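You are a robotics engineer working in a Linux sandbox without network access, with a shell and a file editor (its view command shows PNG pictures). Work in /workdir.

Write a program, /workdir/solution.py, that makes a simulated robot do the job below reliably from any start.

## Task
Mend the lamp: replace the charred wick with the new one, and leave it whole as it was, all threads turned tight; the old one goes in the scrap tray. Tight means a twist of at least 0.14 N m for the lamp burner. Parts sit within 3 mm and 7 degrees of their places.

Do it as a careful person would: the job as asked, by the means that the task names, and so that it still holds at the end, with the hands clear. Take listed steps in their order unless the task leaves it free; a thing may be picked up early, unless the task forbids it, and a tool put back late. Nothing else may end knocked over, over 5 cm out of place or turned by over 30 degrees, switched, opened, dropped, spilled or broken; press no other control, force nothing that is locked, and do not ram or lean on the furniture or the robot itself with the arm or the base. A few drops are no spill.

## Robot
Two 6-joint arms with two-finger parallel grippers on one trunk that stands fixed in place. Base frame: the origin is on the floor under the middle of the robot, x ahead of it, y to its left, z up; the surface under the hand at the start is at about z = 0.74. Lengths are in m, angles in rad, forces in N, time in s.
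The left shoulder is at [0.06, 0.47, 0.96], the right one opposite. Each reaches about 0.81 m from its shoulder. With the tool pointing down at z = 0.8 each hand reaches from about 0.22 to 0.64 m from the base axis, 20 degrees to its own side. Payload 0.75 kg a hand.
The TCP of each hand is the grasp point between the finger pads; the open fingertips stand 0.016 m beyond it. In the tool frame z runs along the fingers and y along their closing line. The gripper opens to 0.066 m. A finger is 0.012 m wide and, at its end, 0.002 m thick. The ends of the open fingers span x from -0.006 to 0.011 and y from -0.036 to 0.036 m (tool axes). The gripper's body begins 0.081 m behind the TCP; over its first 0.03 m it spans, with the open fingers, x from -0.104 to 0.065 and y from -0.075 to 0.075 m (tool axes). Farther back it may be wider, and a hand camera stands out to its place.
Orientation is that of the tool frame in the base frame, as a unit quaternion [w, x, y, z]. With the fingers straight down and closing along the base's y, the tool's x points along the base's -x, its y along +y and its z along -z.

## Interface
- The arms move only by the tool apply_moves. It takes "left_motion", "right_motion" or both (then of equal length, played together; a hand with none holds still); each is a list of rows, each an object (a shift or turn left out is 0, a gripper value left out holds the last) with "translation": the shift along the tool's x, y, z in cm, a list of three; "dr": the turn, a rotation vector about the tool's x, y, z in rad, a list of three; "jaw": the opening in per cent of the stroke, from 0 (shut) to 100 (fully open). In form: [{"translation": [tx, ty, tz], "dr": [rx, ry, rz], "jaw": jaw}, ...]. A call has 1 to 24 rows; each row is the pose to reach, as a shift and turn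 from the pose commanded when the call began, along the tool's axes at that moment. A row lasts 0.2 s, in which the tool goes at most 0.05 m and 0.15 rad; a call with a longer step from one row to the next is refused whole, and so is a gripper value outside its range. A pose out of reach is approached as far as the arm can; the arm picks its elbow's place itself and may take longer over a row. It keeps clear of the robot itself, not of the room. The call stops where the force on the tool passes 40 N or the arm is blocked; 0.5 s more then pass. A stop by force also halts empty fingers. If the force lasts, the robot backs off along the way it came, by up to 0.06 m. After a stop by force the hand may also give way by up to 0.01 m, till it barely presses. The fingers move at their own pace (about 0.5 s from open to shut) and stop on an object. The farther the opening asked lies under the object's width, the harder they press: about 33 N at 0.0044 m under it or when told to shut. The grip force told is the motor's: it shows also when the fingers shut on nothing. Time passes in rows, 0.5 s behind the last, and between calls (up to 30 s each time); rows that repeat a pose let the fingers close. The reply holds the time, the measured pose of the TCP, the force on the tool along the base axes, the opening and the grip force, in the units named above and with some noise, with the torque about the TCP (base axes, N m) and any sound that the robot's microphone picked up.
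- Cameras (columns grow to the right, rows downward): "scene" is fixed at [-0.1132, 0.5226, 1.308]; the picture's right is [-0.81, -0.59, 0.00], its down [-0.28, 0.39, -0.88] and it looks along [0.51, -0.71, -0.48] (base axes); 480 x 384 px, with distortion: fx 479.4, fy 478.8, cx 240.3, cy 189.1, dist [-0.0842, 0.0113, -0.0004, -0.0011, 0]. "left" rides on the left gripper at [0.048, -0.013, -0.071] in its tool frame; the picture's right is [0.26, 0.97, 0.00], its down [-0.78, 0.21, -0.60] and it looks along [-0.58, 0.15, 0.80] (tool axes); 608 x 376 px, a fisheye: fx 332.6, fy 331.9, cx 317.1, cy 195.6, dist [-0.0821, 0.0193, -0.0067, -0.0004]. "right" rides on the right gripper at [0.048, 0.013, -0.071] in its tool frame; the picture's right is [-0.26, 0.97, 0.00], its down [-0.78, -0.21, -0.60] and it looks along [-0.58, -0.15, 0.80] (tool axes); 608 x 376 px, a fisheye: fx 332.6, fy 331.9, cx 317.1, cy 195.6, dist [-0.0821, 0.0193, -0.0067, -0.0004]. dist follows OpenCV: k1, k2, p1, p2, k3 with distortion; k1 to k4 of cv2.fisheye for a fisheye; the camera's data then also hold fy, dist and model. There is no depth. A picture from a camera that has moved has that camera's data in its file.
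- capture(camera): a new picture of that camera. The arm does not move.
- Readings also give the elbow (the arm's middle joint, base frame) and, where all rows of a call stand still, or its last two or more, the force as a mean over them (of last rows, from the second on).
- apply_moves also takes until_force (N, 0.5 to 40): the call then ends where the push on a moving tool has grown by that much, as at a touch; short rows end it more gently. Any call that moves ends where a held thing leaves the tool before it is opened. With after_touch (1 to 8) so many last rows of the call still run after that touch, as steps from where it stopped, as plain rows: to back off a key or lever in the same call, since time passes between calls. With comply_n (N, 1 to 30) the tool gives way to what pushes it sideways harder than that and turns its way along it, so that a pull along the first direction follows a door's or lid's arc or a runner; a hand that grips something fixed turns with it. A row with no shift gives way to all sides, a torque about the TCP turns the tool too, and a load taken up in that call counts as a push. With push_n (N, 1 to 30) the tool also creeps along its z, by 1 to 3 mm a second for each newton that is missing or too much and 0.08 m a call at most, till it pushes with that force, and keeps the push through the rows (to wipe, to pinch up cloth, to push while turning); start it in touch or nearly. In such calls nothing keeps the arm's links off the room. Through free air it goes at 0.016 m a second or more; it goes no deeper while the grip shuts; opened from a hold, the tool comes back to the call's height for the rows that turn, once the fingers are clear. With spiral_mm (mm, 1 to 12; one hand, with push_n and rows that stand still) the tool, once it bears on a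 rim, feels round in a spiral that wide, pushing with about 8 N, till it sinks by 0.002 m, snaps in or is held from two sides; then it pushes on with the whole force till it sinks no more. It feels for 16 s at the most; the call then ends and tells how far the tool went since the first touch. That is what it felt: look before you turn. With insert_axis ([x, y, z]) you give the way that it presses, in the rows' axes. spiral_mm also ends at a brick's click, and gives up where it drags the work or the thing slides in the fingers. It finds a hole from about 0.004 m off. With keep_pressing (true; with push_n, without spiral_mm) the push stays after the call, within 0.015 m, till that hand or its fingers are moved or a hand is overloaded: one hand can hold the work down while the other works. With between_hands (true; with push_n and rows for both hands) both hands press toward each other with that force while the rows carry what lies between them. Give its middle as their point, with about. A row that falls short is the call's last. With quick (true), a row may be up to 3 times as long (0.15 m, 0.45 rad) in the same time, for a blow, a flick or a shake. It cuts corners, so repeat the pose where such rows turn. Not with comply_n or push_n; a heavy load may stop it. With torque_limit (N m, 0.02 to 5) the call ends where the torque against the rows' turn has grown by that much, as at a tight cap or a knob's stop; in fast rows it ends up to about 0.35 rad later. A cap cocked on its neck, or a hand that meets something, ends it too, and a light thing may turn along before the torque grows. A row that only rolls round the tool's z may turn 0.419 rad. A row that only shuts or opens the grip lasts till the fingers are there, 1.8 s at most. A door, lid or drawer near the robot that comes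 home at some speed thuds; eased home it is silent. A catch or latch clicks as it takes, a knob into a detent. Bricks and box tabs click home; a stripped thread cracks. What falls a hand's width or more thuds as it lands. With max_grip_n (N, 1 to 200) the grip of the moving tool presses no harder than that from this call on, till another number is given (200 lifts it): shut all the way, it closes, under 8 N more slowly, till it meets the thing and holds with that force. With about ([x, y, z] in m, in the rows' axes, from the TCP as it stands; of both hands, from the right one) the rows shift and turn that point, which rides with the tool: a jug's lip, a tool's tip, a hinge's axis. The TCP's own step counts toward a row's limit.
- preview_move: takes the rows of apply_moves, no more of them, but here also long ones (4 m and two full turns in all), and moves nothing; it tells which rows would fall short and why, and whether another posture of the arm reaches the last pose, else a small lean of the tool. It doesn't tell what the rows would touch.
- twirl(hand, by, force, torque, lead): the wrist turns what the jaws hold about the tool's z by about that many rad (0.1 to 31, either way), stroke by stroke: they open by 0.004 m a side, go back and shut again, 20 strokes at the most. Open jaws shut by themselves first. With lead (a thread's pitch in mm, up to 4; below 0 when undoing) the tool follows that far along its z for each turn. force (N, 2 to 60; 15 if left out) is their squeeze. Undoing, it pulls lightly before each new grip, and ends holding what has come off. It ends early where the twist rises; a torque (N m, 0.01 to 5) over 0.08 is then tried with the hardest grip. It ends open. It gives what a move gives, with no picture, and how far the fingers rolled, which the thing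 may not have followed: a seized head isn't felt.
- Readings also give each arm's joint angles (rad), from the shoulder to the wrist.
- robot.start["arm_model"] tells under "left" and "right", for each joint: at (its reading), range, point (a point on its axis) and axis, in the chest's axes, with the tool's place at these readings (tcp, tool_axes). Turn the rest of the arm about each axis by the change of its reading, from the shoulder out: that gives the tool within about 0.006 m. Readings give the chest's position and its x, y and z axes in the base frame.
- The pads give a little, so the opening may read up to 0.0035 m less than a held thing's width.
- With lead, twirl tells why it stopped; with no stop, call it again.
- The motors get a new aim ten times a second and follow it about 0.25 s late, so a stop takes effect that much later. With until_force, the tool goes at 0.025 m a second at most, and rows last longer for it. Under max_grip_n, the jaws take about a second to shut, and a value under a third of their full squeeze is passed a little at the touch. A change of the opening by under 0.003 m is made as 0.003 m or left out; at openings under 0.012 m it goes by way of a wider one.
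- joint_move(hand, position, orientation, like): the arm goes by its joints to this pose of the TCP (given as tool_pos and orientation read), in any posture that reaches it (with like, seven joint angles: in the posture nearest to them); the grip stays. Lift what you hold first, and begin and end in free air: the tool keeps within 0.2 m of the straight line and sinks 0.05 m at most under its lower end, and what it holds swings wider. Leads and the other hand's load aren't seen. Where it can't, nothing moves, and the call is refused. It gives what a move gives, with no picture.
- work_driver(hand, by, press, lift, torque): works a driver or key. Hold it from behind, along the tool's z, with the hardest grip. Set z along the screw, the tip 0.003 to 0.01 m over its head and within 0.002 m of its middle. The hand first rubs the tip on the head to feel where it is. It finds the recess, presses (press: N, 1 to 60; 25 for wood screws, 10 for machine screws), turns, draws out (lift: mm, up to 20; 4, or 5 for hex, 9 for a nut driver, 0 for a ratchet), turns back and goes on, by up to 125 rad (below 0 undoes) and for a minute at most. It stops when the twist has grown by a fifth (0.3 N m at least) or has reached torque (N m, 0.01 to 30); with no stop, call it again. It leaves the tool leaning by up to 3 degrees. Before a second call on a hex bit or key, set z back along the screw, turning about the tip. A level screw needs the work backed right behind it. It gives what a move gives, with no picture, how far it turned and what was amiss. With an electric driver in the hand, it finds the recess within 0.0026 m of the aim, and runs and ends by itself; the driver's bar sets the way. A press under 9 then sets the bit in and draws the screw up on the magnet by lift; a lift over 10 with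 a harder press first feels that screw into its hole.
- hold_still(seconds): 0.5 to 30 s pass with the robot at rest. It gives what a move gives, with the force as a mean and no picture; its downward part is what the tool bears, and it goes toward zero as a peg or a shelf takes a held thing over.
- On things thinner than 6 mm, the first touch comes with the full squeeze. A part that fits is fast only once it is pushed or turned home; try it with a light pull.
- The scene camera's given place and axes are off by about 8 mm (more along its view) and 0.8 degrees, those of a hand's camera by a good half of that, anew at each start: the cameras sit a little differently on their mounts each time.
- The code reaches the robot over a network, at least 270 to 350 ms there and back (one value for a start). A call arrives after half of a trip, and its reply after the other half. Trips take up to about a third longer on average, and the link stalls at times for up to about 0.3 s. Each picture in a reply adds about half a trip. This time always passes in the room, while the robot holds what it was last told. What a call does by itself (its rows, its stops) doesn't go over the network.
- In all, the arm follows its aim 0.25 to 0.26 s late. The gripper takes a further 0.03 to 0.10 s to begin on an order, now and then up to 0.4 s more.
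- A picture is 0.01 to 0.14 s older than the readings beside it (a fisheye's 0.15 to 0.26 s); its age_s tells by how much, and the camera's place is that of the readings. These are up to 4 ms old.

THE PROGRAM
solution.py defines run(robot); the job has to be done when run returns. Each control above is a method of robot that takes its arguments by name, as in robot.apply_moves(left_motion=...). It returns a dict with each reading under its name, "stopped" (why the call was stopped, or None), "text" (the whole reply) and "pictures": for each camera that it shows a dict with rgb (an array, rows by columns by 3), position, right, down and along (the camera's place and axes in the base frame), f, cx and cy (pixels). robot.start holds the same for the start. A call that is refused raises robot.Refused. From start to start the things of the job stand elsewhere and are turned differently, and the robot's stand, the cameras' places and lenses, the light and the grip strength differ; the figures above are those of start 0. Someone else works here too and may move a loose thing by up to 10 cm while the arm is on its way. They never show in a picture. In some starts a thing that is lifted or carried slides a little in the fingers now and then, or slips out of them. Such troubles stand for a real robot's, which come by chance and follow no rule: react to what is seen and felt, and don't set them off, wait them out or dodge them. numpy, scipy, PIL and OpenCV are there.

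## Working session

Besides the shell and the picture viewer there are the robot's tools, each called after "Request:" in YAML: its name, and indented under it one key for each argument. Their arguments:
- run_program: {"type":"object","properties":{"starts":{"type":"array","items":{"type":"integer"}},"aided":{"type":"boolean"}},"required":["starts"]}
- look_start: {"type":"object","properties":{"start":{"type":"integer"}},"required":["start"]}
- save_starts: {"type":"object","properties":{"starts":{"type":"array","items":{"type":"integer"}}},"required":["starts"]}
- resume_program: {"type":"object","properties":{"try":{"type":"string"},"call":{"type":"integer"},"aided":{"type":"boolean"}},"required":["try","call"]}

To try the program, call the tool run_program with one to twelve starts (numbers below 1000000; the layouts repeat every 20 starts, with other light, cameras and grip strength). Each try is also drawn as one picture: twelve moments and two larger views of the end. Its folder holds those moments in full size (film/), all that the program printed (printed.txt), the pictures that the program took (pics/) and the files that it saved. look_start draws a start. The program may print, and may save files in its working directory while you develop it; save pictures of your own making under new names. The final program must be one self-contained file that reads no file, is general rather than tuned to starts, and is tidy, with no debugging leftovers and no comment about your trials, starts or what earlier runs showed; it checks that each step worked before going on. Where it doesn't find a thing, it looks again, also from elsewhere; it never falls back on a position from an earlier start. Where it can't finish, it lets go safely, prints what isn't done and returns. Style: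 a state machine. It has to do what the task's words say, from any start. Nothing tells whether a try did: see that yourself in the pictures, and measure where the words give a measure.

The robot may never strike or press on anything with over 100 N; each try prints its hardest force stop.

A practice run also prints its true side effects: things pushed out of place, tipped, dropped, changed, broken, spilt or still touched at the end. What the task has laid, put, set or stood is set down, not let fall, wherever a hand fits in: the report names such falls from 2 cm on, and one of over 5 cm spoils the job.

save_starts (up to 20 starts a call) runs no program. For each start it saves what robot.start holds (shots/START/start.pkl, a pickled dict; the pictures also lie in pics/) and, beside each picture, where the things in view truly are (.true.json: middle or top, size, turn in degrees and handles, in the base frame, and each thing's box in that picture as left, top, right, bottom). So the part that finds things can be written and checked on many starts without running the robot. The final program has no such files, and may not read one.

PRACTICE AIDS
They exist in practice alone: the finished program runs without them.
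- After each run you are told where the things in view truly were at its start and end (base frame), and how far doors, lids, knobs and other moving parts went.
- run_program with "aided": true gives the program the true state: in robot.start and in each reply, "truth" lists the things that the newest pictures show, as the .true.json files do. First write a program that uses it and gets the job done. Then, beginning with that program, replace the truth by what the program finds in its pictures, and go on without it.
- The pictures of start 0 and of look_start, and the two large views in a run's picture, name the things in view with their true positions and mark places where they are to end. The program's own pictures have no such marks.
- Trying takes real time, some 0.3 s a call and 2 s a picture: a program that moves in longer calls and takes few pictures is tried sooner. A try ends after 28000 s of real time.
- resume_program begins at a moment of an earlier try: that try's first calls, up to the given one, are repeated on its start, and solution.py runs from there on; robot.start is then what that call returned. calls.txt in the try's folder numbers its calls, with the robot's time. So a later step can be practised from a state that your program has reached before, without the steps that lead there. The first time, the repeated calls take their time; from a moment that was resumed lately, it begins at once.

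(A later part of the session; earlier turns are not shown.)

View /workdir/view/a.png

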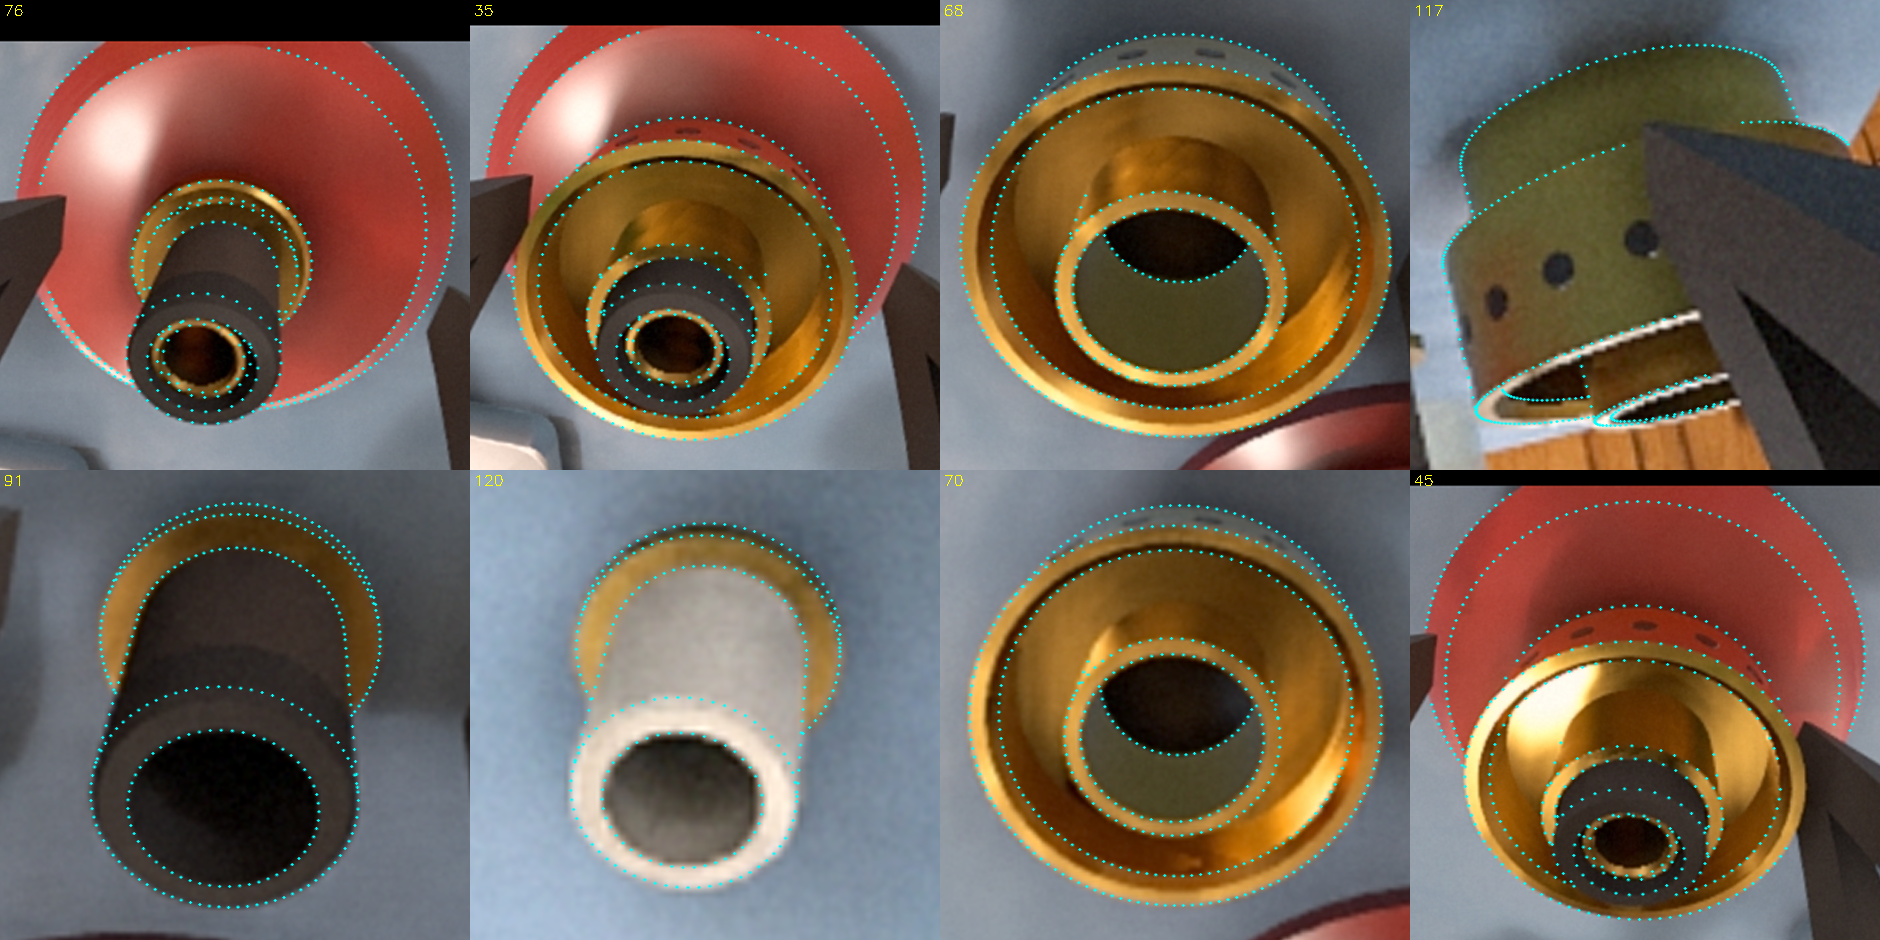

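```bash
cd /workdir; ls; ls dev runs; cat dev/lib.py; cat dev/kin.py
```

```text
dev
pics
runs
shots
solution.py
start0
view
dev:
ba.pkl
ba.py
ba2.pkl
ba2.py
e1.py
e2.py
e3.py
e4.py
e5.py
fing.pkl
fing.py
geo.py
kin.py
lib.py
list.py
m2.py
mk.py
mont.py
set1.pkl
set1.py
sor.py
v1.py
v2.py
vis.py

runs:
002_start7
003_start7
004_start7
005_start7
006_start7
007_start14
007_start6
007_start7
import numpy as np, pickle, cv2
from scipy.spatial.transform import Rotation as Rot
np.set_printoptions(precision=4, suppress=True, linewidth=160)
def q2R(q): return Rot.from_quat([q[1],q[2],q[3],q[0]]).as_matrix()
def R2q(R):
    q=Rot.from_matrix(R).as_quat(); return [q[3],q[0],q[1],q[2]]
def rv(R): return Rot.from_matrix(R).as_rotvec()
def Rv(v): return Rot.from_rotvec(v).as_matrix()
DOWN=np.diag([-1.,1,-1])
def down(yaw=0.,pitch=0.): return Rv([0,0,yaw])@Rv([0,-pitch,0])@DOWN
class Bot:
    def __init__(s,robot):
        s.r=robot; s.last=dict(robot.start); s.log=[]; s.truth={}
        s.note('start',robot.start)
    def note(s,tag,rep):
        s.last.update(rep)
        for t in rep.get('truth',[]) if isinstance(rep.get('truth',[]),list) else rep['truth']['things']: s.truth[t['name']]=t
        s.log.append((tag,rep)); return rep
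    def pose(s,h): return np.array(s.last[h+'_tool_pos'],float), q2R(s.last[h+'_orientation'])
    def show(s,h,tag=''):
        L=s.last; p,R=s.pose(h)
        print(f"{tag:12s} t={L['time_s']:.1f} {h[0]} p={p} z={R[:,2]} yaw={np.degrees(np.arctan2(-R[1,0],-R[0,0])):.1f} F={L[h+'_force']} T={L[h+'_torque']} w={L[h+'_gripper_width']} g={L[h+'_finger_force']} stop={L.get('stopped')}")
    def rel(s,h,dp,dR=None,jaw=None,step=0.03,astep=0.12,n=None,hold=0,tag='rel',**kw):
        p,R=s.pose(h); t=R.T@np.array(dp,float); w=np.zeros(3) if dR is None else R.T@np.array(dR,float)
        n=n or max(1,int(np.ceil(max(np.linalg.norm(t)/step,np.linalg.norm(w)/astep))))
        if n+hold>24:
            s.rel(h,np.array(dp)/2,None if dR is None else np.array(dR)/2,jaw,step,astep,None,0,tag,**kw)
            return s.rel(h,np.array(dp)/2,None if dR is None else np.array(dR)/2,jaw,step,astep,None,hold,tag,**kw)
        rows=[]
        for i in list(range(1,n+1))+[n]*hold:
            r={'translation':list(t*100*i/n),'dr':list(w*i/n)}
            if jaw is not None: r['jaw']=jaw
            rows.append(r)
        rep=s.note(tag,s.r.apply_moves(**{h+'_motion':rows},**kw)); s.show(h,tag); return rep
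    def go(s,h,p1=None,R1=None,**kw):
        p,R=s.pose(h)
        return s.rel(h,np.zeros(3) if p1 is None else np.array(p1)-p,None if R1 is None else rv(R1@R.T),**kw)
    def jaw(s,h,j,**kw):
        rep=s.note('jaw',s.r.apply_moves(**{h+'_motion':[{'jaw':j}]},**kw)); s.show(h,'jaw'); return rep
    def cap(s,c,tag='cap'): return s.note(tag,s.r.capture(camera=c))
    def save(s,name='log.pkl'): pickle.dump(s.log,open(name,'wb'))
import sys; sys.path.insert(0,'dev')
from lib import *
J=[0,1,3,4,5,6]
class Arm:
    def __init__(s,start,h):
        m=start['arm_model'][h]; s.at=np.array(m['at'])[J]; s.pt=np.array(m['point'])[J]+[0,0,0.96]
        s.ax=np.array(m['axis'])[J]; s.ax/=np.linalg.norm(s.ax,axis=1)[:,None]
        s.tcp=np.array(m['tcp'])+[0,0,0.96]; u,_,v=np.linalg.svd(np.array(m['tool_axes']).T); s.R=u@v
    def fk(s,q):
        R=np.eye(3); t=np.zeros(3); A=[];P=[]
        for i in range(6):
            A.append(R@s.ax[i]); P.append(R@s.pt[i]+t)
            Ri=Rv(s.ax[i]*(q[i]-s.at[i])); t=t+R@(s.pt[i]-Ri@s.pt[i]); R=R@Ri
        p=R@s.tcp+t; A=np.array(A)
        return p,R@s.R,np.vstack([np.cross(A,p-np.array(P)).T,A.T])
    def ik(s,p,R,q):
        q=np.array(q,float)
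        for i in range(20):
            p0,R0,Jm=s.fk(q); e=np.r_[p-p0,rv(R@R0.T)]; q+=np.linalg.solve(Jm,e)
            if np.abs(e).max()<1e-7: break
        return q
if __name__=='__main__':
  for st in (7,6,14):
    log=pickle.load(open(f'runs/007_start{st}/log.pkl','rb')); data=pickle.load(open(f'runs/007_start{st}/data.pkl','rb'))
    a=Arm(log[0][1],'left'); E=[];T=[];DQ=[];fe=[];prev=None;Q=[];ce=[]
    for tag,h,p,R,r in data:
        if h!='left': continue
        q=np.array(r['left_joint angles'])[J]; pf,Rf,Jm=a.fk(q)
        fe.append(np.r_[(pf-r['left_tool_pos'])*1000,np.degrees(rv(Rf@q2R(r['left_orientation']).T))])
        qc=a.ik(p,R,q); tau=Jm.T@np.r_[r['left_force'],r['left_torque']]
        if tag=='rnd' : E.append(qc-q);T.append(tau);DQ.append(q-prev)
        prev=q
    fe=np.array(fe);E=np.array(E);T=np.array(T);DQ=np.array(DQ)
    print('fk err mean',fe.mean(0),'sd',fe.std(0))
    for j in range(6):
        k=np.polyfit(E[:,j],T[:,j],1); up=DQ[:,j]>0.004; dn=DQ[:,j]<-0.004
        print(j,'k',k.round(2),'res',np.std(T[:,j]-np.polyval(k,E[:,j])).round(3),'up mrad',(E[up,j].mean()*1e3).round(1),(E[up,j].std()*1e3).round(1),'dn',(E[dn,j].mean()*1e3).round(1),(E[dn,j].std()*1e3).round(1), 'range',(E[:,j].min()*1e3).round(1),(E[:,j].max()*1e3).round(1))
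    if st==7:
        for j in (1,2,4):
            o=np.argsort(DQ[:,j]); print(j,[(int(DQ[i,j]*1e3),int(E[i,j]*1e3)) for i in o[::2]])
    print('hold',np.array(data[-1][4]['left_tool_pos'])-data[-2][4]['left_tool_pos'])
    ce=[q2R(r0['left_orientation']).T@(r['pictures']['left']['position']-r0['left_tool_pos']) for (_,r0),(t,r) in zip(log,log[1:]) if t=='rnd' and 'taken' in r]
    print('cam in tool',np.mean(ce,0),np.std(ce,0)*1000)
```

```bash
cd /workdir; cat dev/vis.py; cat dev/fing.py; cat dev/sor.py
```

```text
import numpy as np, cv2, json, pickle
from scipy.spatial.transform import Rotation as Rot
from scipy.ndimage import gaussian_filter1d
np.set_printoptions(precision=4, suppress=True, linewidth=170)
def rot(v): return Rot.from_rotvec(v).as_matrix()
def rotvec(R): return Rot.from_matrix(R).as_rotvec()
def q2R(q): return Rot.from_quat([q[1],q[2],q[3],q[0]]).as_matrix()
def unit(v): v=np.asarray(v,float); return v/np.linalg.norm(v,axis=-1,keepdims=True)
def ortho(M): u,_,v=np.linalg.svd(np.asarray(M,float)); return u@v
def frame(a):
    u=unit(np.cross(a,[1.,0,0] if abs(a[0])<0.8 else [0,1.,0])); return np.array([u,np.cross(a,u),a]).T
def mount0(h):
    s=1 if h=='left' else -1
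    r=np.array([s*0.2564,0.9666,0.]); a=np.array([-0.577,s*0.153,0.8023])
    return ortho(np.array([r,np.cross(a,r),a]).T), np.array([0.048,-s*0.0129,-0.0706])
class View:
    def __init__(s,pic,R,t):
        s.pic=pic; s.R=R; s.t=t; s.img=np.asarray(pic['rgb'],np.float32); s.k=np.array(pic['dist'],float)
        s.f=np.array([pic['f'],pic['fy']]); s.c=np.array([pic['cx'],pic['cy']])
        th=np.linspace(0,1.3,300); s.table=(th*s.bend(th),th)
    def bend(s,th):
        t=th*th; k=s.k; return 1+t*(k[0]+t*(k[1]+t*(k[2]+t*k[3])))
    def project(s,X):
        X=(X-s.t)@s.R; r=np.hypot(X[...,0],X[...,1])+1e-12; th=np.minimum(np.arctan2(r,X[...,2]),1.4)
        return X[...,:2]*(th*s.bend(th)/r)[...,None]*s.f+s.c
    def rays(s,px):
        m=(px-s.c)/s.f; r=np.hypot(m[...,0],m[...,1])+1e-12; th=np.interp(r,*s.table)
        return np.concatenate([m*(np.sin(th)/r)[...,None],np.cos(th)[...,None]],-1)@s.R.T
    def sample(s,px):
        px=px.astype(np.float32); sh=px.shape[:-1]; px=px.reshape(sh[0],-1,2)
        return cv2.remap(s.img,px[...,0],px[...,1],cv2.INTER_LINEAR,borderMode=cv2.BORDER_REPLICATE).reshape(*sh,3)
    def inside(s,px,m=3):
        h,w=s.img.shape[:2]
        return (px[...,0]>m)&(px[...,0]<w-1-m)&(px[...,1]>m)&(px[...,1]<h-1-m)&(np.linalg.norm(px-s.c,axis=-1)<315)
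    def profiles(s,px,n,reach):
        d=np.arange(-reach-1,reach+1.01,0.5); t=np.stack([-n[:,1],n[:,0]],1)
        P=px[:,None]+d[None,:,None]*n[:,None]
        c=(s.sample(P)+s.sample(P+1.2*t[:,None])+s.sample(P-1.2*t[:,None]))/3
        return d[2:-2],c[:,:-4],c[:,4:]
def peak(d,S,W):
    """best local maximum of S under weights W -> offset, strength"""
    loc=np.zeros(S.shape,bool); loc[:,1:-1]=(S[:,1:-1]>=S[:,:-2])&(S[:,1:-1]>S[:,2:])
    i=np.argmax(np.where(loc,W,-1),1); k=np.arange(len(S)); ok=loc[k,i]; i=np.clip(i,1,len(d)-2)
    a,b,c=S[k,i-1],S[k,i],S[k,i+1]
    return d[i]+0.5*np.clip(0.5*(a-c)/np.minimum(a-2*b+c,-1e-6),-1,1),np.where(ok,b,0)
def pairs(path):
    log=pickle.load(open(path,'rb')); last={}
    for t,r in log:
        last.update({k:v for k,v in r.items() if k!='pictures'})
        for c,p in r.get('pictures',{}).items():
            yield t,c,p,dict(last)
import sys; sys.path.insert(0,'dev')
from vis import *
CNT=[8,36,30]
def edges(g,w):
    out=[]
    for i,s in enumerate((-1,1)):
        xa,xb,th,xc,yc,xd,yd,y0=g
        P=lambda x,y,z: np.array([x,s*(y+y0+w*500),z])/1000
        for (A,B),n in zip(((P(xa,0,16),P(xb,0,16)),(P(xb,0,16),P(xc,yc,-40)),(P(xa,th,16),P(xd,yd,-20))),CNT):
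            u=np.linspace(0.2 if n==8 else 0.04,0.8 if n==8 else 1,n)[:,None]; out.append((A+u*(B-A),np.tile(unit(B-A),(n,1))))
    return np.vstack([o[0] for o in out]),np.vstack([o[1] for o in out])
def view(h,pic,m):
    R,t=mount0(h); return View(pic,rot(m[3:])@R,t+m[:3])
def pn(v,g,w):
    X,T=edges(g,w); px=v.project(X); t=unit(v.project(X+1e-4*T)-px)
    return X,px,np.stack([t[:,1],-t[:,0]],1)*np.repeat([1,1,-1,-1,-1,1],CNT*2)[:,None]
def match(v,g,w,reach,sig):
    X,px,n=pn(v,g,w)
    d,a,b=v.profiles(px,n,reach); S=np.linalg.norm(b-a,axis=-1)*(b.sum(-1)>a.sum(-1)-10)*(a.max(-1)<130)
    o,st=peak(d,S,np.minimum(S,60)*np.exp(-0.5*(d/sig)**2))
    return px+o[:,None]*n,n,(st>20)&v.inside(px)
def coarse(h,p,g,w):
    rng=np.random.default_rng(0)
    v=view(h,p,np.zeros(6)); dark=((v.img.max(-1)<110)&(np.ptp(v.img,axis=-1)<25)).astype(np.float32)
    X,px,n=pn(v,g,w); c=np.zeros(3)
    for sp,bl in ((0.005,3),(0.0015,1.5),(0.0005,1)):
        D=cv2.GaussianBlur(dark,(0,0),bl)
        C=c+rng.normal(size=(3000,3))*sp; P=v.project(X[None]-C[:,None])
        f=lambda P: cv2.remap(D,P[...,0].astype(np.float32),P[...,1].astype(np.float32),1,borderMode=1)
        c=C[np.argmax((f(P-1.5*bl*n)-f(P+1.5*bl*n)).sum(1))]
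    return np.r_[c,0,0,0]
if __name__=='__main__':
    items=[];keys={}
    for s in range(20):
        st=pickle.load(open(f'shots/{s}/start.pkl','rb'))
        for h in ('left','right'): keys[s,h]=len(keys); items.append((keys[s,h],h,st['pictures'][h],0.066))
    for s in (7,6,14):
        for t,c,p,l in pairs(f'runs/007_start{s}/log.pkl'):
            if t=='finger' and l[c+'_gripper_width']>0.01: items.append((keys[s,c],c,p,l[c+'_gripper_width']))
    g=np.array([5.4,-5.2,2.8,-25.7,5.8,12.6,18.5,0]); M=np.zeros((40,6)); SP=np.array([.003]*3+[.005]*3)
    for rnd in range(2):
      for k,h,p,w in items[:40]: M[k]=coarse(h,p,g,w)
      for it,(reach,sig) in enumerate([(10,5),(8,4),(5,3),(5,3),(4,2),(4,2),(3,2),(3,2)]):
        H=np.zeros((248,248)); B=np.zeros(248); rr=[]
        for k,h,p,w in items:
            v=view(h,p,M[k]); q,n,ok=match(v,g,w,reach,sig); R,t=mount0(h)
            def res(x):
                v.R=rot(x[11:])@R; v.t=t+x[8:11]; return (((v.project(edges(x[:8],w)[0])-q)*n).sum(1))[ok]
            x=np.r_[g,M[k]]; r=res(x); Jm=np.array([(res(x+e*1e-5)-r)/1e-5 for e in np.eye(14)]).T
            W=1/(1+(r/(sig/4))**2)/0.5**2; idx=np.r_[:8,8+6*k:14+6*k]
            H[np.ix_(idx,idx)]+=Jm.T@(W[:,None]*Jm); B[idx]-=Jm.T@(W*r); rr.append(r)
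        pr=np.r_[np.full(8,1e-3),np.tile(1/SP**2,40)]; H+=np.diag(pr); B[8:]-=pr[8:]*M.ravel()
        d=np.linalg.solve(H,B); g=g+d[:8]; M+=d[8:].reshape(-1,6); r=np.concatenate(rr)
      print(g.round(2),np.median(abs(r)).round(3),r.std().round(3),len(r))
    print('mean',M[::2].mean(0)*1e3,M[1::2].mean(0)*1e3,'sd',M.std(0)*1e3)
    print([ (len(r),round(float(np.median(abs(r))),2)) for r in rr])
    print((M[[14,15,12,13,28,29]]*1e3).round(2))
    pickle.dump((g,M),open('dev/fing.pkl','wb'))
import sys; sys.path.insert(0,'dev')
from vis import *
import fing
COL=dict(table=(115,135,165),red=(170,50,45),green=(60,130,70),brass=(150,105,30),white=(220,215,205),char=(45,40,40),glass=(180,180,175))
MAT=list(COL)
def logc(c):
    l=np.log(np.asarray(c,np.float32)+15); m=l.mean(-1,keepdims=True); return l-0.75*m
LOGC=logc(np.array(list(COL.values())))
# r, z, material of the segment that starts here, 1 if the corner is a visible edge
PROF=dict(
 foot=[(0,0,'red',0),(56,0,'red',1),(56,6,'red',1),(42,13,'red',0),(52,21,'red',1),(52,37,'red',1),(43,48,'red',1),(17,54,'brass',1),(17,62,'brass',1),(7,62,'brass',0),(7,92,'brass',1),(5.5,92,'brass',1),(5.5,62,'brass',0),(0,62,'brass',0)],
 wick=[(7.6,0,'brass',0),(14,0,'brass',1),(14,2,'brass',1),(10.5,2,'white',1),(10.5,32,'white',1),(7.6,32,'white',1),(7.6,0,'white',0)],
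 burner=[(17.5,0,'brass',0),(21.5,0,'brass',1),(21.5,12,'brass',0),(26,12,'brass',1),(26,33,'brass',1),(23.2,31,'brass',1),(23.2,15,'brass',0),(14,15,'brass',0),(14,33,'brass',1),(12.2,33,'brass',1),(12.2,11,'brass',1),(17.5,11,'brass',0),(17.5,0,'brass',0)],
 chimney=[(19,0,'glass',0),(21.5,0,'glass',1),(21.5,20,'glass',0),(28.5,42,'glass',0),(28.5,50,'glass',1),(17,76,'glass',0),(22,76,'glass',1),(22,79,'glass',1),(17,79,'glass',1),(17,126,'glass',1),(14.7,126,'glass',1),(14.7,0,'glass',0)],
 shade=[(57,0,'green',0),(59,0,'green',1),(59,2,'green',1),(21,30,'green',1),(21,42,'green',1),(18.5,42,'green',1),(18.5,29,'green',1),(57,0,'green',0)])
SEAT=dict(foot=0,wick=62,old=62,burner=54,chimney=69,shade=119)
class Shape:
    def __init__(s,names,prof=None):
        prof=prof or PROF; A=[];B=[];M=[];E=[];s.iA=[];s.iB=[];s.iE=[]
        for n in names:
            key='wick' if n=='old' else n; P=prof[key]; z0=SEAT[n] if len(names)>1 else 0
            for i,(a,b) in enumerate(zip(P,P[1:])):
                A.append((a[0],a[1]+z0));B.append((b[0],b[1]+z0));M.append(MAT.index('char' if n=='old' and a[2]=='white' else a[2]))
                if a[3]: E.append(len(A)-1)
                s.iA.append((key,i)); s.iB.append((key,i+1))
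        s.A=np.array(A)/1000; s.B=np.array(B)/1000; s.mat=np.array(M); s.edge=np.array(E)
        d=unit(s.B-s.A); s.n=np.stack([d[:,1],-d[:,0]],1); s.c=(s.n*s.A).sum(1)
        s.lo=np.minimum(s.A,s.B)-1e-6; s.hi=np.maximum(s.A,s.B)+1e-6
    def cast(s,o,D):
        nr,nz=s.n.T; k=s.c-nz*o[2]; dz=D[:,2:3]*nz
        a=nr**2*(D[:,:2]**2).sum(1)[:,None]-dz**2; b=nr**2*(D[:,:2]@o[:2])[:,None]+k*dz; c=nr**2*(o[:2]@o[:2])-k**2
        disc=np.where(np.abs(nr)<1e-6,0,b*b-a*c); root=np.sqrt(np.maximum(disc,0)); a=np.where(np.abs(a)<1e-12,1e-12,a)
        best=np.full(a.shape,np.inf)
        for t in ((-b-root)/a,(-b+root)/a):
            z=o[2]+t*D[:,2:3]; r=np.hypot(o[0]+t*D[:,:1],o[1]+t*D[:,1:2])
            ok=(disc>=0)&(t>0)&(z>=s.lo[:,1])&(z<=s.hi[:,1])&(r>=s.lo[:,0])&(r<=s.hi[:,0])
            best=np.minimum(best,np.where(ok,t,np.inf))
        i=best.argmin(1); t=best[np.arange(len(D)),i]
        return t,np.where(np.isfinite(t),s.mat[i],0)
    def outline(s,o,step):
        """points (segment, fraction, angle), tangents"""
        I=[];U=[];PH=[];C=[]
        for i in s.edge:
            n=max(16,int(2*np.pi*s.A[i,0]/step)); I+=[i]*n;U+=[0]*n;PH+=list(np.arange(n)*2*np.pi/n);C+=[1]*n
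        rho,psi=np.hypot(o[0],o[1]),np.arctan2(o[1],o[0])
        for i,(nr,nz) in enumerate(s.n):
            if nr>0.05 and abs(s.c[i]-nz*o[2])<nr*rho:
                w=np.arccos((s.c[i]-nz*o[2])/(nr*rho)); n=int(np.linalg.norm(s.B[i]-s.A[i])*rho/np.linalg.norm(o)/step)
                for sg in (-1,1): I+=[i]*n;U+=list((np.arange(n)+.5)/max(n,1));PH+=[psi+sg*w]*n;C+=[0]*n
        I=np.array(I);U=np.array(U);PH=np.array(PH);C=np.array(C,bool)
        rz=s.A[I]+U[:,None]*(s.B-s.A)[I]; e=np.stack([np.cos(PH),np.sin(PH),0*PH],1); Z=np.array([0,0,1.])
        X=rz[:,:1]*e+rz[:,1:]*Z; d=unit(s.B-s.A)[I]
        T=np.where(C[:,None],np.cross(Z,e),d[:,:1]*e+d[:,1:]*Z)
        D=X+np.where(C,0,1e-4)[:,None]*e-o; dist=np.linalg.norm(D,axis=1)
        ok=s.cast(o,D/dist[:,None])[0]>dist-4e-4
        return X[ok],T[ok],(I[ok],U[ok],e[ok])
def finger_mask(v,w):
    m=np.zeros(v.img.shape[:2],np.uint8)
    base=np.array([(7.8,0,16),(-2,0,16),(7.8,2.2,16),(-2,2.2,16),(-22.2,5.6,-40),(15,17.7,-20),(19,26,-40),(19,3,-40),(-22,26,-40)])
    back=np.array([(x,y,z) for x,z in ((14,-25),(26,-38),(30,-50),(-28,-55),(-22,-40)) for y in (3,30)])
    for s in (-1,1):
        for P in (base,back):
            P=(P+[0,w*500,0])*[1,s,1]/1000; u=np.linspace(0,1,12)[:,None]
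            for i in range(len(P)):
                for j in range(i):
                    for k in range(j):
                        tri=np.vstack([P[a]+u*(P[b]-P[a]) for a,b in ((i,j),(j,k),(k,i))])
                        cv2.fillPoly(m,[np.round(v.project(tri)).astype(np.int32)],1)
    return cv2.dilate(m,np.ones((7,7),np.uint8))
def calib(h,pic,w=0.066):
    g=pickle.load(open('dev/fing.pkl','rb'))[0]; m=fing.coarse(h,pic,g,w); SP=np.array([.004]*3+[.005]*3); R,t=mount0(h)
    for reach,sig in [(8,4),(5,3),(4,2),(3,2),(3,2)]:
        v=fing.view(h,pic,m); q,n,ok=fing.match(v,g,w,reach,sig); X=fing.edges(g,w)[0]
        def res(x): v.R=rot(x[3:])@R; v.t=t+x[:3]; return (((v.project(X)-q)*n).sum(1))[ok]
        r=res(m); Jm=np.array([(res(m+e*1e-6)-r)/1e-6 for e in np.eye(6)]).T; W=1/(1+(r/(sig/4))**2)/0.5**2
        m=m-np.linalg.solve(Jm.T@(W[:,None]*Jm)+np.diag(SP**-2),Jm.T@(W*r)+m/SP**2)
    return rot(m[3:])@R,t+m[:3]
def contour(v,shape,p,F,blockers=(),spacing=3.0):
    o=F.T@(v.t-p); X,T,info=shape.outline(o,spacing*np.linalg.norm(o-[0,0,shape.hi[:,1].max()/2])/v.f[0])
    W=X@F.T+p; px=v.project(W); t=v.project(W+1e-4*T@F.T)-px; t=t/(np.linalg.norm(t,axis=1,keepdims=True)+1e-12); n=np.stack([t[:,1],-t[:,0]],1)
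    ok=v.inside(px); ij=np.round(px[ok]).astype(int); ok[ok]=v.mask[ij[:,1],ij[:,0]]==0
    for sh,bp,bF in blockers:
        for s in (-3,3): ok&=~np.isfinite(sh.cast(bF.T@(v.t-bp),v.rays(px+s*n)@bF)[0])
    X,px,n=X[ok],px[ok],n[ok]
    if not len(X): return X,px,n,np.zeros((0,3)),info
    m=[shape.cast(o,v.rays(px+s*n)@F)[1] for s in (-1.2,1.2)]
    return X,px,n,LOGC[m[1]]-LOGC[m[0]],tuple(i[ok] for i in info)
def response(v,px,n,want,reach):
    d,a,b=v.profiles(px,n,reach); G=np.linalg.norm(b-a,axis=-1)
    S=G/((a+b).mean(-1)/2+40); dl=logc(b)-logc(a); k=np.linalg.norm(want,axis=1)
    cos=(dl*want[:,None]).sum(-1)/(np.linalg.norm(dl,axis=-1)*k[:,None]+1e-9)
    S=S**2/(S**2+0.2**2)*np.where(k[:,None]>0,np.clip(2*cos,0,1),0.6)
    return d,G,S
def locate(v,shape,p0,a0,sig,pivot=np.zeros(3),blockers=(),seed=0):
    """sig: spreads of x,y,z shift and of the two tilts about the pivot"""
    rng=np.random.default_rng(seed); F0=frame(a0); sig=np.array(sig,float)
    def pose(x):
        Q=rot(F0[:,:2]@x[3:]); return pivot+Q@(p0-pivot)+x[:3],Q@F0
    def lin(x):
        p,F=pose(x); X,px,n,want,info=contour(v,shape,p,F,blockers)
        Jm=[]
        for e in np.eye(5):
            p1,F1=pose(x+1e-5*e); Jm.append(((v.project(X@F1.T+p1)-px)*n).sum(1)/1e-5)
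        return px,n,want,np.array(Jm).T
    x=np.zeros(5); C=np.diag(sig**2)
    for rnd in range(2):
        px,n,want,Jm=lin(x)
        if len(px)<30: return None
        k=rng.permutation(len(px))[:400]; px,n,want,Jm=px[k],n[k],want[k],Jm[k]
        spread=lambda C: np.sqrt(np.mean(((Jm@C)*Jm).sum(1)))
        d,G,S=response(v,px,n,want,int(np.clip(3.5*spread(C),6,50))); y=np.zeros(5); rows=np.arange(len(px))
        for it in range(7):
            Sb=gaussian_filter1d(S,max(1.0,0.5*spread(C)),axis=1); Sb[:,[0,-1]]=0
            Y=rng.multivariate_normal(y,C,1500 if it==0 else 600); Y[0]=y
            i=np.clip(np.round((Y@Jm.T-d[0])*2).astype(int),0,len(d)-1)
            sc=Sb[rows,i].mean(1)-0.002*(((x+Y)/sig)**2).sum(1); el=Y[np.argsort(-sc)[:25]]
            y=el[:8].mean(0); C=1.5*np.cov(el.T)+0.1*C
        x=x+y; C=np.diag((0.3*sig)**2)
    for s in (2.0,1.5,1.0,1.0):
        px,n,want,Jm=lin(x)
        if len(px)<30: return None
        d,G,S=response(v,px,n,want,4); r,st=peak(d,G,S*np.exp(-0.5*(d/s)**2))
        w=S[np.arange(len(r)),np.clip(np.round((r-d[0])*2).astype(int),0,len(d)-1)]*(st>0)/(1+(r/(0.5*s))**2)
        H=Jm.T@(w[:,None]*Jm)/2.0**2+np.diag(sig**-2); x=x+np.linalg.solve(H,Jm.T@(w*r)/2.0**2-x/sig**2)
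    p,F=pose(x)
    return dict(p=p,a=F[:,2],F=F,x=x,sd=np.sqrt(np.diag(np.linalg.inv(H))),q=w.mean(),n=len(w))
def draw(v,items,sc=2):
    im=cv2.resize((255*(v.img[:,:,::-1]/255.)**0.8).astype(np.uint8),None,fx=sc,fy=sc,interpolation=cv2.INTER_CUBIC)
    for sh,p,F,bl in items:
        for q in contour(v,sh,p,F,bl,4)[1]: cv2.circle(im,tuple(int(c*8) for c in (q+.5)*sc-.5),6,(255,255,0),-1,cv2.LINE_AA,3)
    return im
```

```bash
cd /workdir; cat dev/ba2.py; cat dev/ba.py; cat dev/set1.py; cat dev/e5.py
```

```text
from ba import *
P=dict(
 foot=[(0,0,'red',0),(56,0,'red',1),(56,6,'red',1),(44,12,'red',0),(52,22,'red',1),(52,38,'red',1),(42,49,'red',1),(17,53.5,'brass',0),(17,60.5,'brass',1),(15.5,62,'brass',0),(6.8,62,'brass',0),(6.8,92,'brass',1),(5.4,92,'brass',1),(5.4,62,'brass',0),(0,62,'brass',0)],
 wick=[(7.4,0,'brass',0),(13.8,0,'brass',1),(13.8,2.5,'brass',1),(10.5,2.5,'white',1),(10.5,31,'white',1),(9.6,32,'white',0),(7.4,32,'white',1),(7.4,0,'white',0)],
 burner=[(17.5,0,'brass',0),(21,0,'brass',1),(21,11,'brass',0),(26,11,'brass',1),(26,29,'brass',1),(25,29,'brass',0),(23.2,27,'brass',1),(23.2,15,'brass',0),(13.4,15,'brass',0),(13.4,33,'brass',1),(11.7,33,'brass',1),(11.7,13,'brass',1),(17.5,11,'brass',0),(17.5,0,'brass',0)],
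 chimney=[(19,0,'glass',0),(22,0,'glass',1),(22,20,'glass',0),(28.6,42,'glass',0),(28.6,48,'glass',1),(17.5,74,'glass',0),(22,74,'glass',0),(22,77,'glass',1),(17,77,'glass',1),(17,126,'glass',1),(14.5,126,'glass',1),(14.5,0,'glass',0)],
 shade=[(57,0,'green',0),(59,0,'green',1),(59,2.5,'green',1),(21,30.3,'green',1),(21,42,'green',1),(17.9,42,'green',1),(17.9,28.4,'green',1),(57,0,'green',0)])
_,D=pickle.load(open('dev/ba.pkl','rb'))
use=[0,2,3,4,6,10,12,14,15,16,17,21,22,23,25,26,27,28,29,31,35,38,45,48,67,68,69,70,72,73,74,76,80,86,90,91,95,96,98,100,105,106,110,112,115,117,120,121,124,128,136,158,162,168,176,201,208,216,228]
fix={('foot',0,1),('foot',1,0),('foot',1,1),('foot',11,1),('wick',5,1),('wick',1,1),('burner',1,1),('burner',3,0),('burner',9,1),('chimney',9,1),('chimney',1,1),('shade',1,0),('shade',1,1),('shade',4,1),('foot',9,1),('chimney',6,1)}
for rnd in range(2):
    for i in use:
        d=D[i]; f=d['fit']
        if d['names']==['burner'] or rnd: d['fit']=locate(d['v'],Shape(d['names'],P),f['p'],f['a'],[.002,.002,.003,.02,.02])
    P=adjust([D[i] for i in use],P,[3,3,2,2,1.5,1.5,1,1],fix=fix,ties=autoties(P),prior=1.0)
for k in P: print(k,[p[:2] for p in P[k]])
pickle.dump((P,D),open('dev/ba2.pkl','wb'))
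sheet(D,[76,35,68,117,91,120,70,45],P)
for i in use:
    d=D[i]; f=d['fit']
    if d['run'][:3] in('003','006') and d['h']=='left': print(i,d['k'],d['names'][-1][:2],'dp',((d['R']@f['p']+d['P']-d['W'])*1e3).round(1),'tilt',np.degrees(d['R']@f['a'])[:2].round(1),end=' | ')
from sor import *
import sor,copy
FIX={('foot',0,1),('foot',1,0),('foot',1,1),('foot',10,1),('wick',4,1),('wick',1,1),('burner',1,1),('burner',3,0),('chimney',9,1),('chimney',1,1),('shade',1,0),('shade',1,1)}
def adjust(D,prof,sched,fix=FIX,ties=(),prior=2.0):
    keys=[(k,i,j) for k in prof for i in range(len(prof[k])) for j in (0,1)]; idx={k:i for i,k in enumerate(keys)}; N=len(keys)
    g0=np.array([prof[k][i][j] for k,i,j in keys],float); g=g0.copy()
    for s in sched:
        H=np.diag([1e6 if k in fix else prior**-2 for k in keys]); B=-H@(g-g0); back=[]; rr=[]
        for a,b in ties:
            e=np.zeros(N); e[idx[a]]=1; e[idx[b]]=-1; H+=1e6*np.outer(e,e); B-=1e6*e*(e@g)
        for d in D:
            v=d['v']; f=d['fit']; sh=Shape(d['names'],prof); p,F=f['p'],f['F']
            X,px,n,want,(I,U,E)=contour(v,sh,p,F,d.get('block',()))
            if len(X)<30: back.append(None); continue
            dd,G,S=response(v,px,n,want,int(2*s+2)); r,st=peak(dd,G,S*np.exp(-0.5*(dd/s)**2))
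            w=S[np.arange(len(r)),np.clip(np.round((r-dd[0])*2).astype(int),0,len(dd)-1)]*(st>0)/(1+(r/(0.6*s))**2)/4
            W=X@F.T+p; dn=lambda dW:((v.project(W+dW*1e-5)-px)*n).sum(1)/1e-5
            Jp=np.array([dn(e) for e in np.eye(3)]+[dn(np.cross(F[:,k],W-p)) for k in (0,1)]).T
            Jr,Jz=dn(E@F.T)/1000,dn(F[:,2])/1000; Jg=np.zeros((len(r),N)); k=np.arange(len(r))
            for ii,ww in ((sh.iA,1-U),(sh.iB,U)):
                c=np.array([idx[ii[i]+(0,)] for i in I]); Jg[k,c]+=ww*Jr; Jg[k,c+1]+=ww*Jz
            Hp=Jp.T@(w[:,None]*Jp)+np.diag([1e4]*3+[3e3]*2); Hg=Jg.T@(w[:,None]*Jp); bp=Jp.T@(w*r); K=Hg@np.linalg.inv(Hp)
            H+=Jg.T@(w[:,None]*Jg)-K@Hg.T; B+=Jg.T@(w*r)-K@bp; back.append((Hp,Hg,bp)); rr.append(w.mean()*4)
        dg=np.linalg.solve(H,B); g+=dg
        for d,b in zip(D,back):
            if b: x=np.linalg.solve(b[0],b[2]-b[1].T@dg); f=d['fit']; f['p']=f['p']+x[:3]; f['F']=rot(f['F'][:,:2]@x[3:])@f['F']; f['a']=f['F'][:,2]
        prof={k:[(round(float(g[idx[k,i,0]]),2),round(float(g[idx[k,i,1]]),2))+tuple(P[2:]) for i,P in enumerate(prof[k])] for k in prof}
    print('q',np.mean(rr))
    return prof
def autoties(prof):
    T=[]
    for k,P in prof.items():
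        for i in range(len(P)-1):
            for j in (0,1):
                if P[i][j]==P[i+1][j]: T.append(((k,i,j),(k,i+1,j)))
        if P[0][:2]==P[-1][:2]: T+=[((k,0,j),(k,len(P)-1,j)) for j in (0,1)]
    return T
def sheet(D,ids,prof,out='view/a.png',cols=4,size=470):
    ims=[]
    for i in ids:
        d=D[i]; sh=Shape(d['names'],prof); f=d['fit']; px=contour(d['v'],sh,f['p'],f['F'])[1]
        lo,hi=px.min(0)-10,px.max(0)+10; s=max(hi-lo); sc=size/s; c=(lo+hi)/2-s/2
        im=cv2.warpAffine((255*(d['v'].img[:,:,::-1]/255.)**0.8).astype(np.uint8),np.array([[sc,0,-c[0]*sc],[0,sc,-c[1]*sc]]),(size,size),flags=cv2.INTER_CUBIC)
        for q in contour(d['v'],sh,f['p'],f['F'],d.get('block',()),max(2,9/sc))[1]: cv2.circle(im,tuple(int(x*8) for x in (q-c)*sc),7,(255,255,0),-1,cv2.LINE_AA,3)
        cv2.putText(im,str(i),(3,15),0,0.5,(0,255,255),1); ims.append(im)
    while len(ims)%cols: ims.append(ims[0]*0)
    cv2.imwrite(out,np.vstack([np.hstack(ims[i:i+cols]) for i in range(0,len(ims),cols)]))
if __name__=='__main__':
    D=pickle.load(open('dev/set1.pkl','rb'))
    use=[0,2,3,4,6,10,12,14,15,16,17,21,22,23,25,26,27,28,29,31,35,38,45,48,67,68,69,70,72,73,74,76,80,86,90,91,95,96,98,100,105,106,110,112,115,117,120,124,128,136,158,162,168,176,201,208,216,228]
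    ties=autoties(PROF)+[(('burner',4,1),('burner',8,1))]
    prof=adjust([D[i] for i in use],PROF,[4,4,3,3,3,2,2,2,1.5,1.5,1,1],fix=FIX|{('burner',4,1)},ties=ties)
    for k in prof: print(k,[p[:2] for p in prof[k]])
    pickle.dump((prof,D),open('dev/ba.pkl','wb'))
    sheet(D,[110,105,76,35,68,23,16,12,91,120,3,117],prof)
from sor import *
def dataset():
    """pictures with known contents: (view, names, p0, a0, true world pos, reading)"""
    out=[]
    for run,st in (('002_start7',7),('003_start7',7),('005_start7',7),('006_start7',7),('007_start7',7),('007_start6',6),('007_start14',14)):
        s0=pickle.load(open(f'shots/{st}/start.pkl','rb')); cal={h:calib(h,s0['pictures'][h]) for h in ('left','right')}; truth={}
        for k,(t,c,pic,l) in enumerate(pairs(f'runs/{run}/log.pkl')):
            for x in l.get('truth',[]): truth[x['name']]=x
            if c=='scene' or t=='start' or 'lamp shade' not in truth: continue
            w=l[c+'_gripper_width']; P=np.array(l[c+'_tool_pos']); R=q2R(l[c+'_orientation'])
            v=View(pic,*cal[c]); v.w=w
            pos={k2:np.array(truth[n]['centre'][:2]+[truth[n]['foot_top_z'][0]]) for k2,n in dict(foot='paraffin lamp foot',old='charred wick',burner='lamp burner',chimney='lamp chimney',shade='lamp shade',wick='new wick').items() if n in truth}
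            on=['foot']+[n for n in ('old','burner','chimney','shade') if n not in pos or np.linalg.norm(pos[n]-pos['foot']-[0,0,SEAT[n]/1000])<0.0016]
            groups=[on]+[[n] for n in pos if n not in on and pos[n][2]<0.7415]
            held=[n for n in pos if n not in on and pos[n][2]>=0.7415]
            for g in groups:
                W=pos[g[0]]; p0=R.T@(W-P); px=v.project(p0+R.T@[0,0,0.03])
                if v.inside(px[None],10)[0] and np.linalg.norm(p0)<0.3 and not (held and c=='left'):
                    out.append(dict(v=v,names=g,p0=p0,a0=R[2].copy(),W=W,P=P,R=R,run=run,k=k,tag=t,h=c,l=l,held=held))
    return out
if __name__=='__main__':
    import time
    D=dataset(); print(len(D)); t0=time.time()
    for d in D:
        v=d['v']
        if not hasattr(v,'mask'): v.mask=finger_mask(v,v.w)
        d['fit']=f=locate(v,Shape(d['names']),d['p0'],d['a0'],[.005,.005,.005,.04,.04])
    print(time.time()-t0); pickle.dump(D,open('dev/set1.pkl','wb'))
    for i,d in enumerate(D):
        f=d['fit']
        if f and (d['tag']!='rnd'or i%4==0): print(i,d['run'][:3],d['k'],d['h'][0],'+'.join(n[:2] for n in d['names']),'q %.2f n %d'%(f['q'],f['n']),'dp',(d['R']@f['x'][:3]*1e3).round(1),'tilt',np.degrees(d['R']@f['a'])[:2].round(1))
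def run(robot):
    b=Bot(robot); rng=np.random.default_rng(0); data=[]
    cmd={h:b.pose(h) for h in ('left','right')}
    def mv(h,p1,R1,hold=1,jaw=None,step=0.03,tag='mv'):
        p,R=cmd[h]; t=R.T@(np.array(p1)-p); w=rv(R.T@R1)
        n=max(1,int(np.ceil(max(np.linalg.norm(t)/step,np.linalg.norm(w)/0.14))))
        rows=[dict(translation=list(t*100*i/n),dr=list(w*i/n)) for i in list(range(1,n+1))+[n]*hold]
        if jaw is not None:
            for r in rows: r['jaw']=jaw
        r=b.note(tag,robot.apply_moves(**{h+'_motion':rows})); cmd[h]=(np.array(p1,float),R1)
        data.append((tag,h,cmd[h][0],R1,{k:v for k,v in r.items() if k not in('pictures','truth','text')}))
        if r['stopped']: print(r['stopped'])
    L=np.array(b.truth['paraffin lamp foot']['centre'])
    mv('right',[0.3,-0.25,0.95],down(0.6))
    for h in ('right','left'):
        if h=='right': mv(h,[L[0]-0.02,-0.15,0.84],down(0.0))
        else: mv(h,[L[0]-0.02,L[1]+0.17,1.0],down(0.0)); mv(h,[L[0]-0.02,L[1]+0.14,0.84],down(0.0))
        for j in (100,60,30,0):
            mv(h,*cmd[h],jaw=j,hold=3); b.cap(h,'finger')
        mv(h,*cmd[h],jaw=100,hold=3)
    h='left'; mv(h,[L[0]-0.02,L[1]+0.17,1.0],down(0.0))
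    yaw=np.arctan2(L[1]-0.47,L[0]-0.06); D=down(yaw); c=np.array([L[0]-0.04,L[1]+0.04,0.99])
    mv(h,c,D)
    for i in range(70):
        s=[0.004,0.01,0.02][i%3]
        mv(h,c+rng.normal(size=3)*s*[1,1,0.7],Rv(rng.normal(size=3)*s*2.5)@D,hold=i%2*2,tag='rnd')
        if i%3==2: b.cap(h,'rnd')
    for a in (-1.4,-0.7,0,0.7,1.4,2.1,2.8):
        mv(h,[L[0],L[1],1.0],down(yaw+a),tag='roll'); b.cap(h,'roll')
    b.note('h',robot.hold_still(seconds=10)); data.append(('hold',h,*cmd[h],{k:v for k,v in b.last.items() if k not in('pictures','truth','text')}))
    pickle.dump(data,open('data.pkl','wb')); b.save()
```

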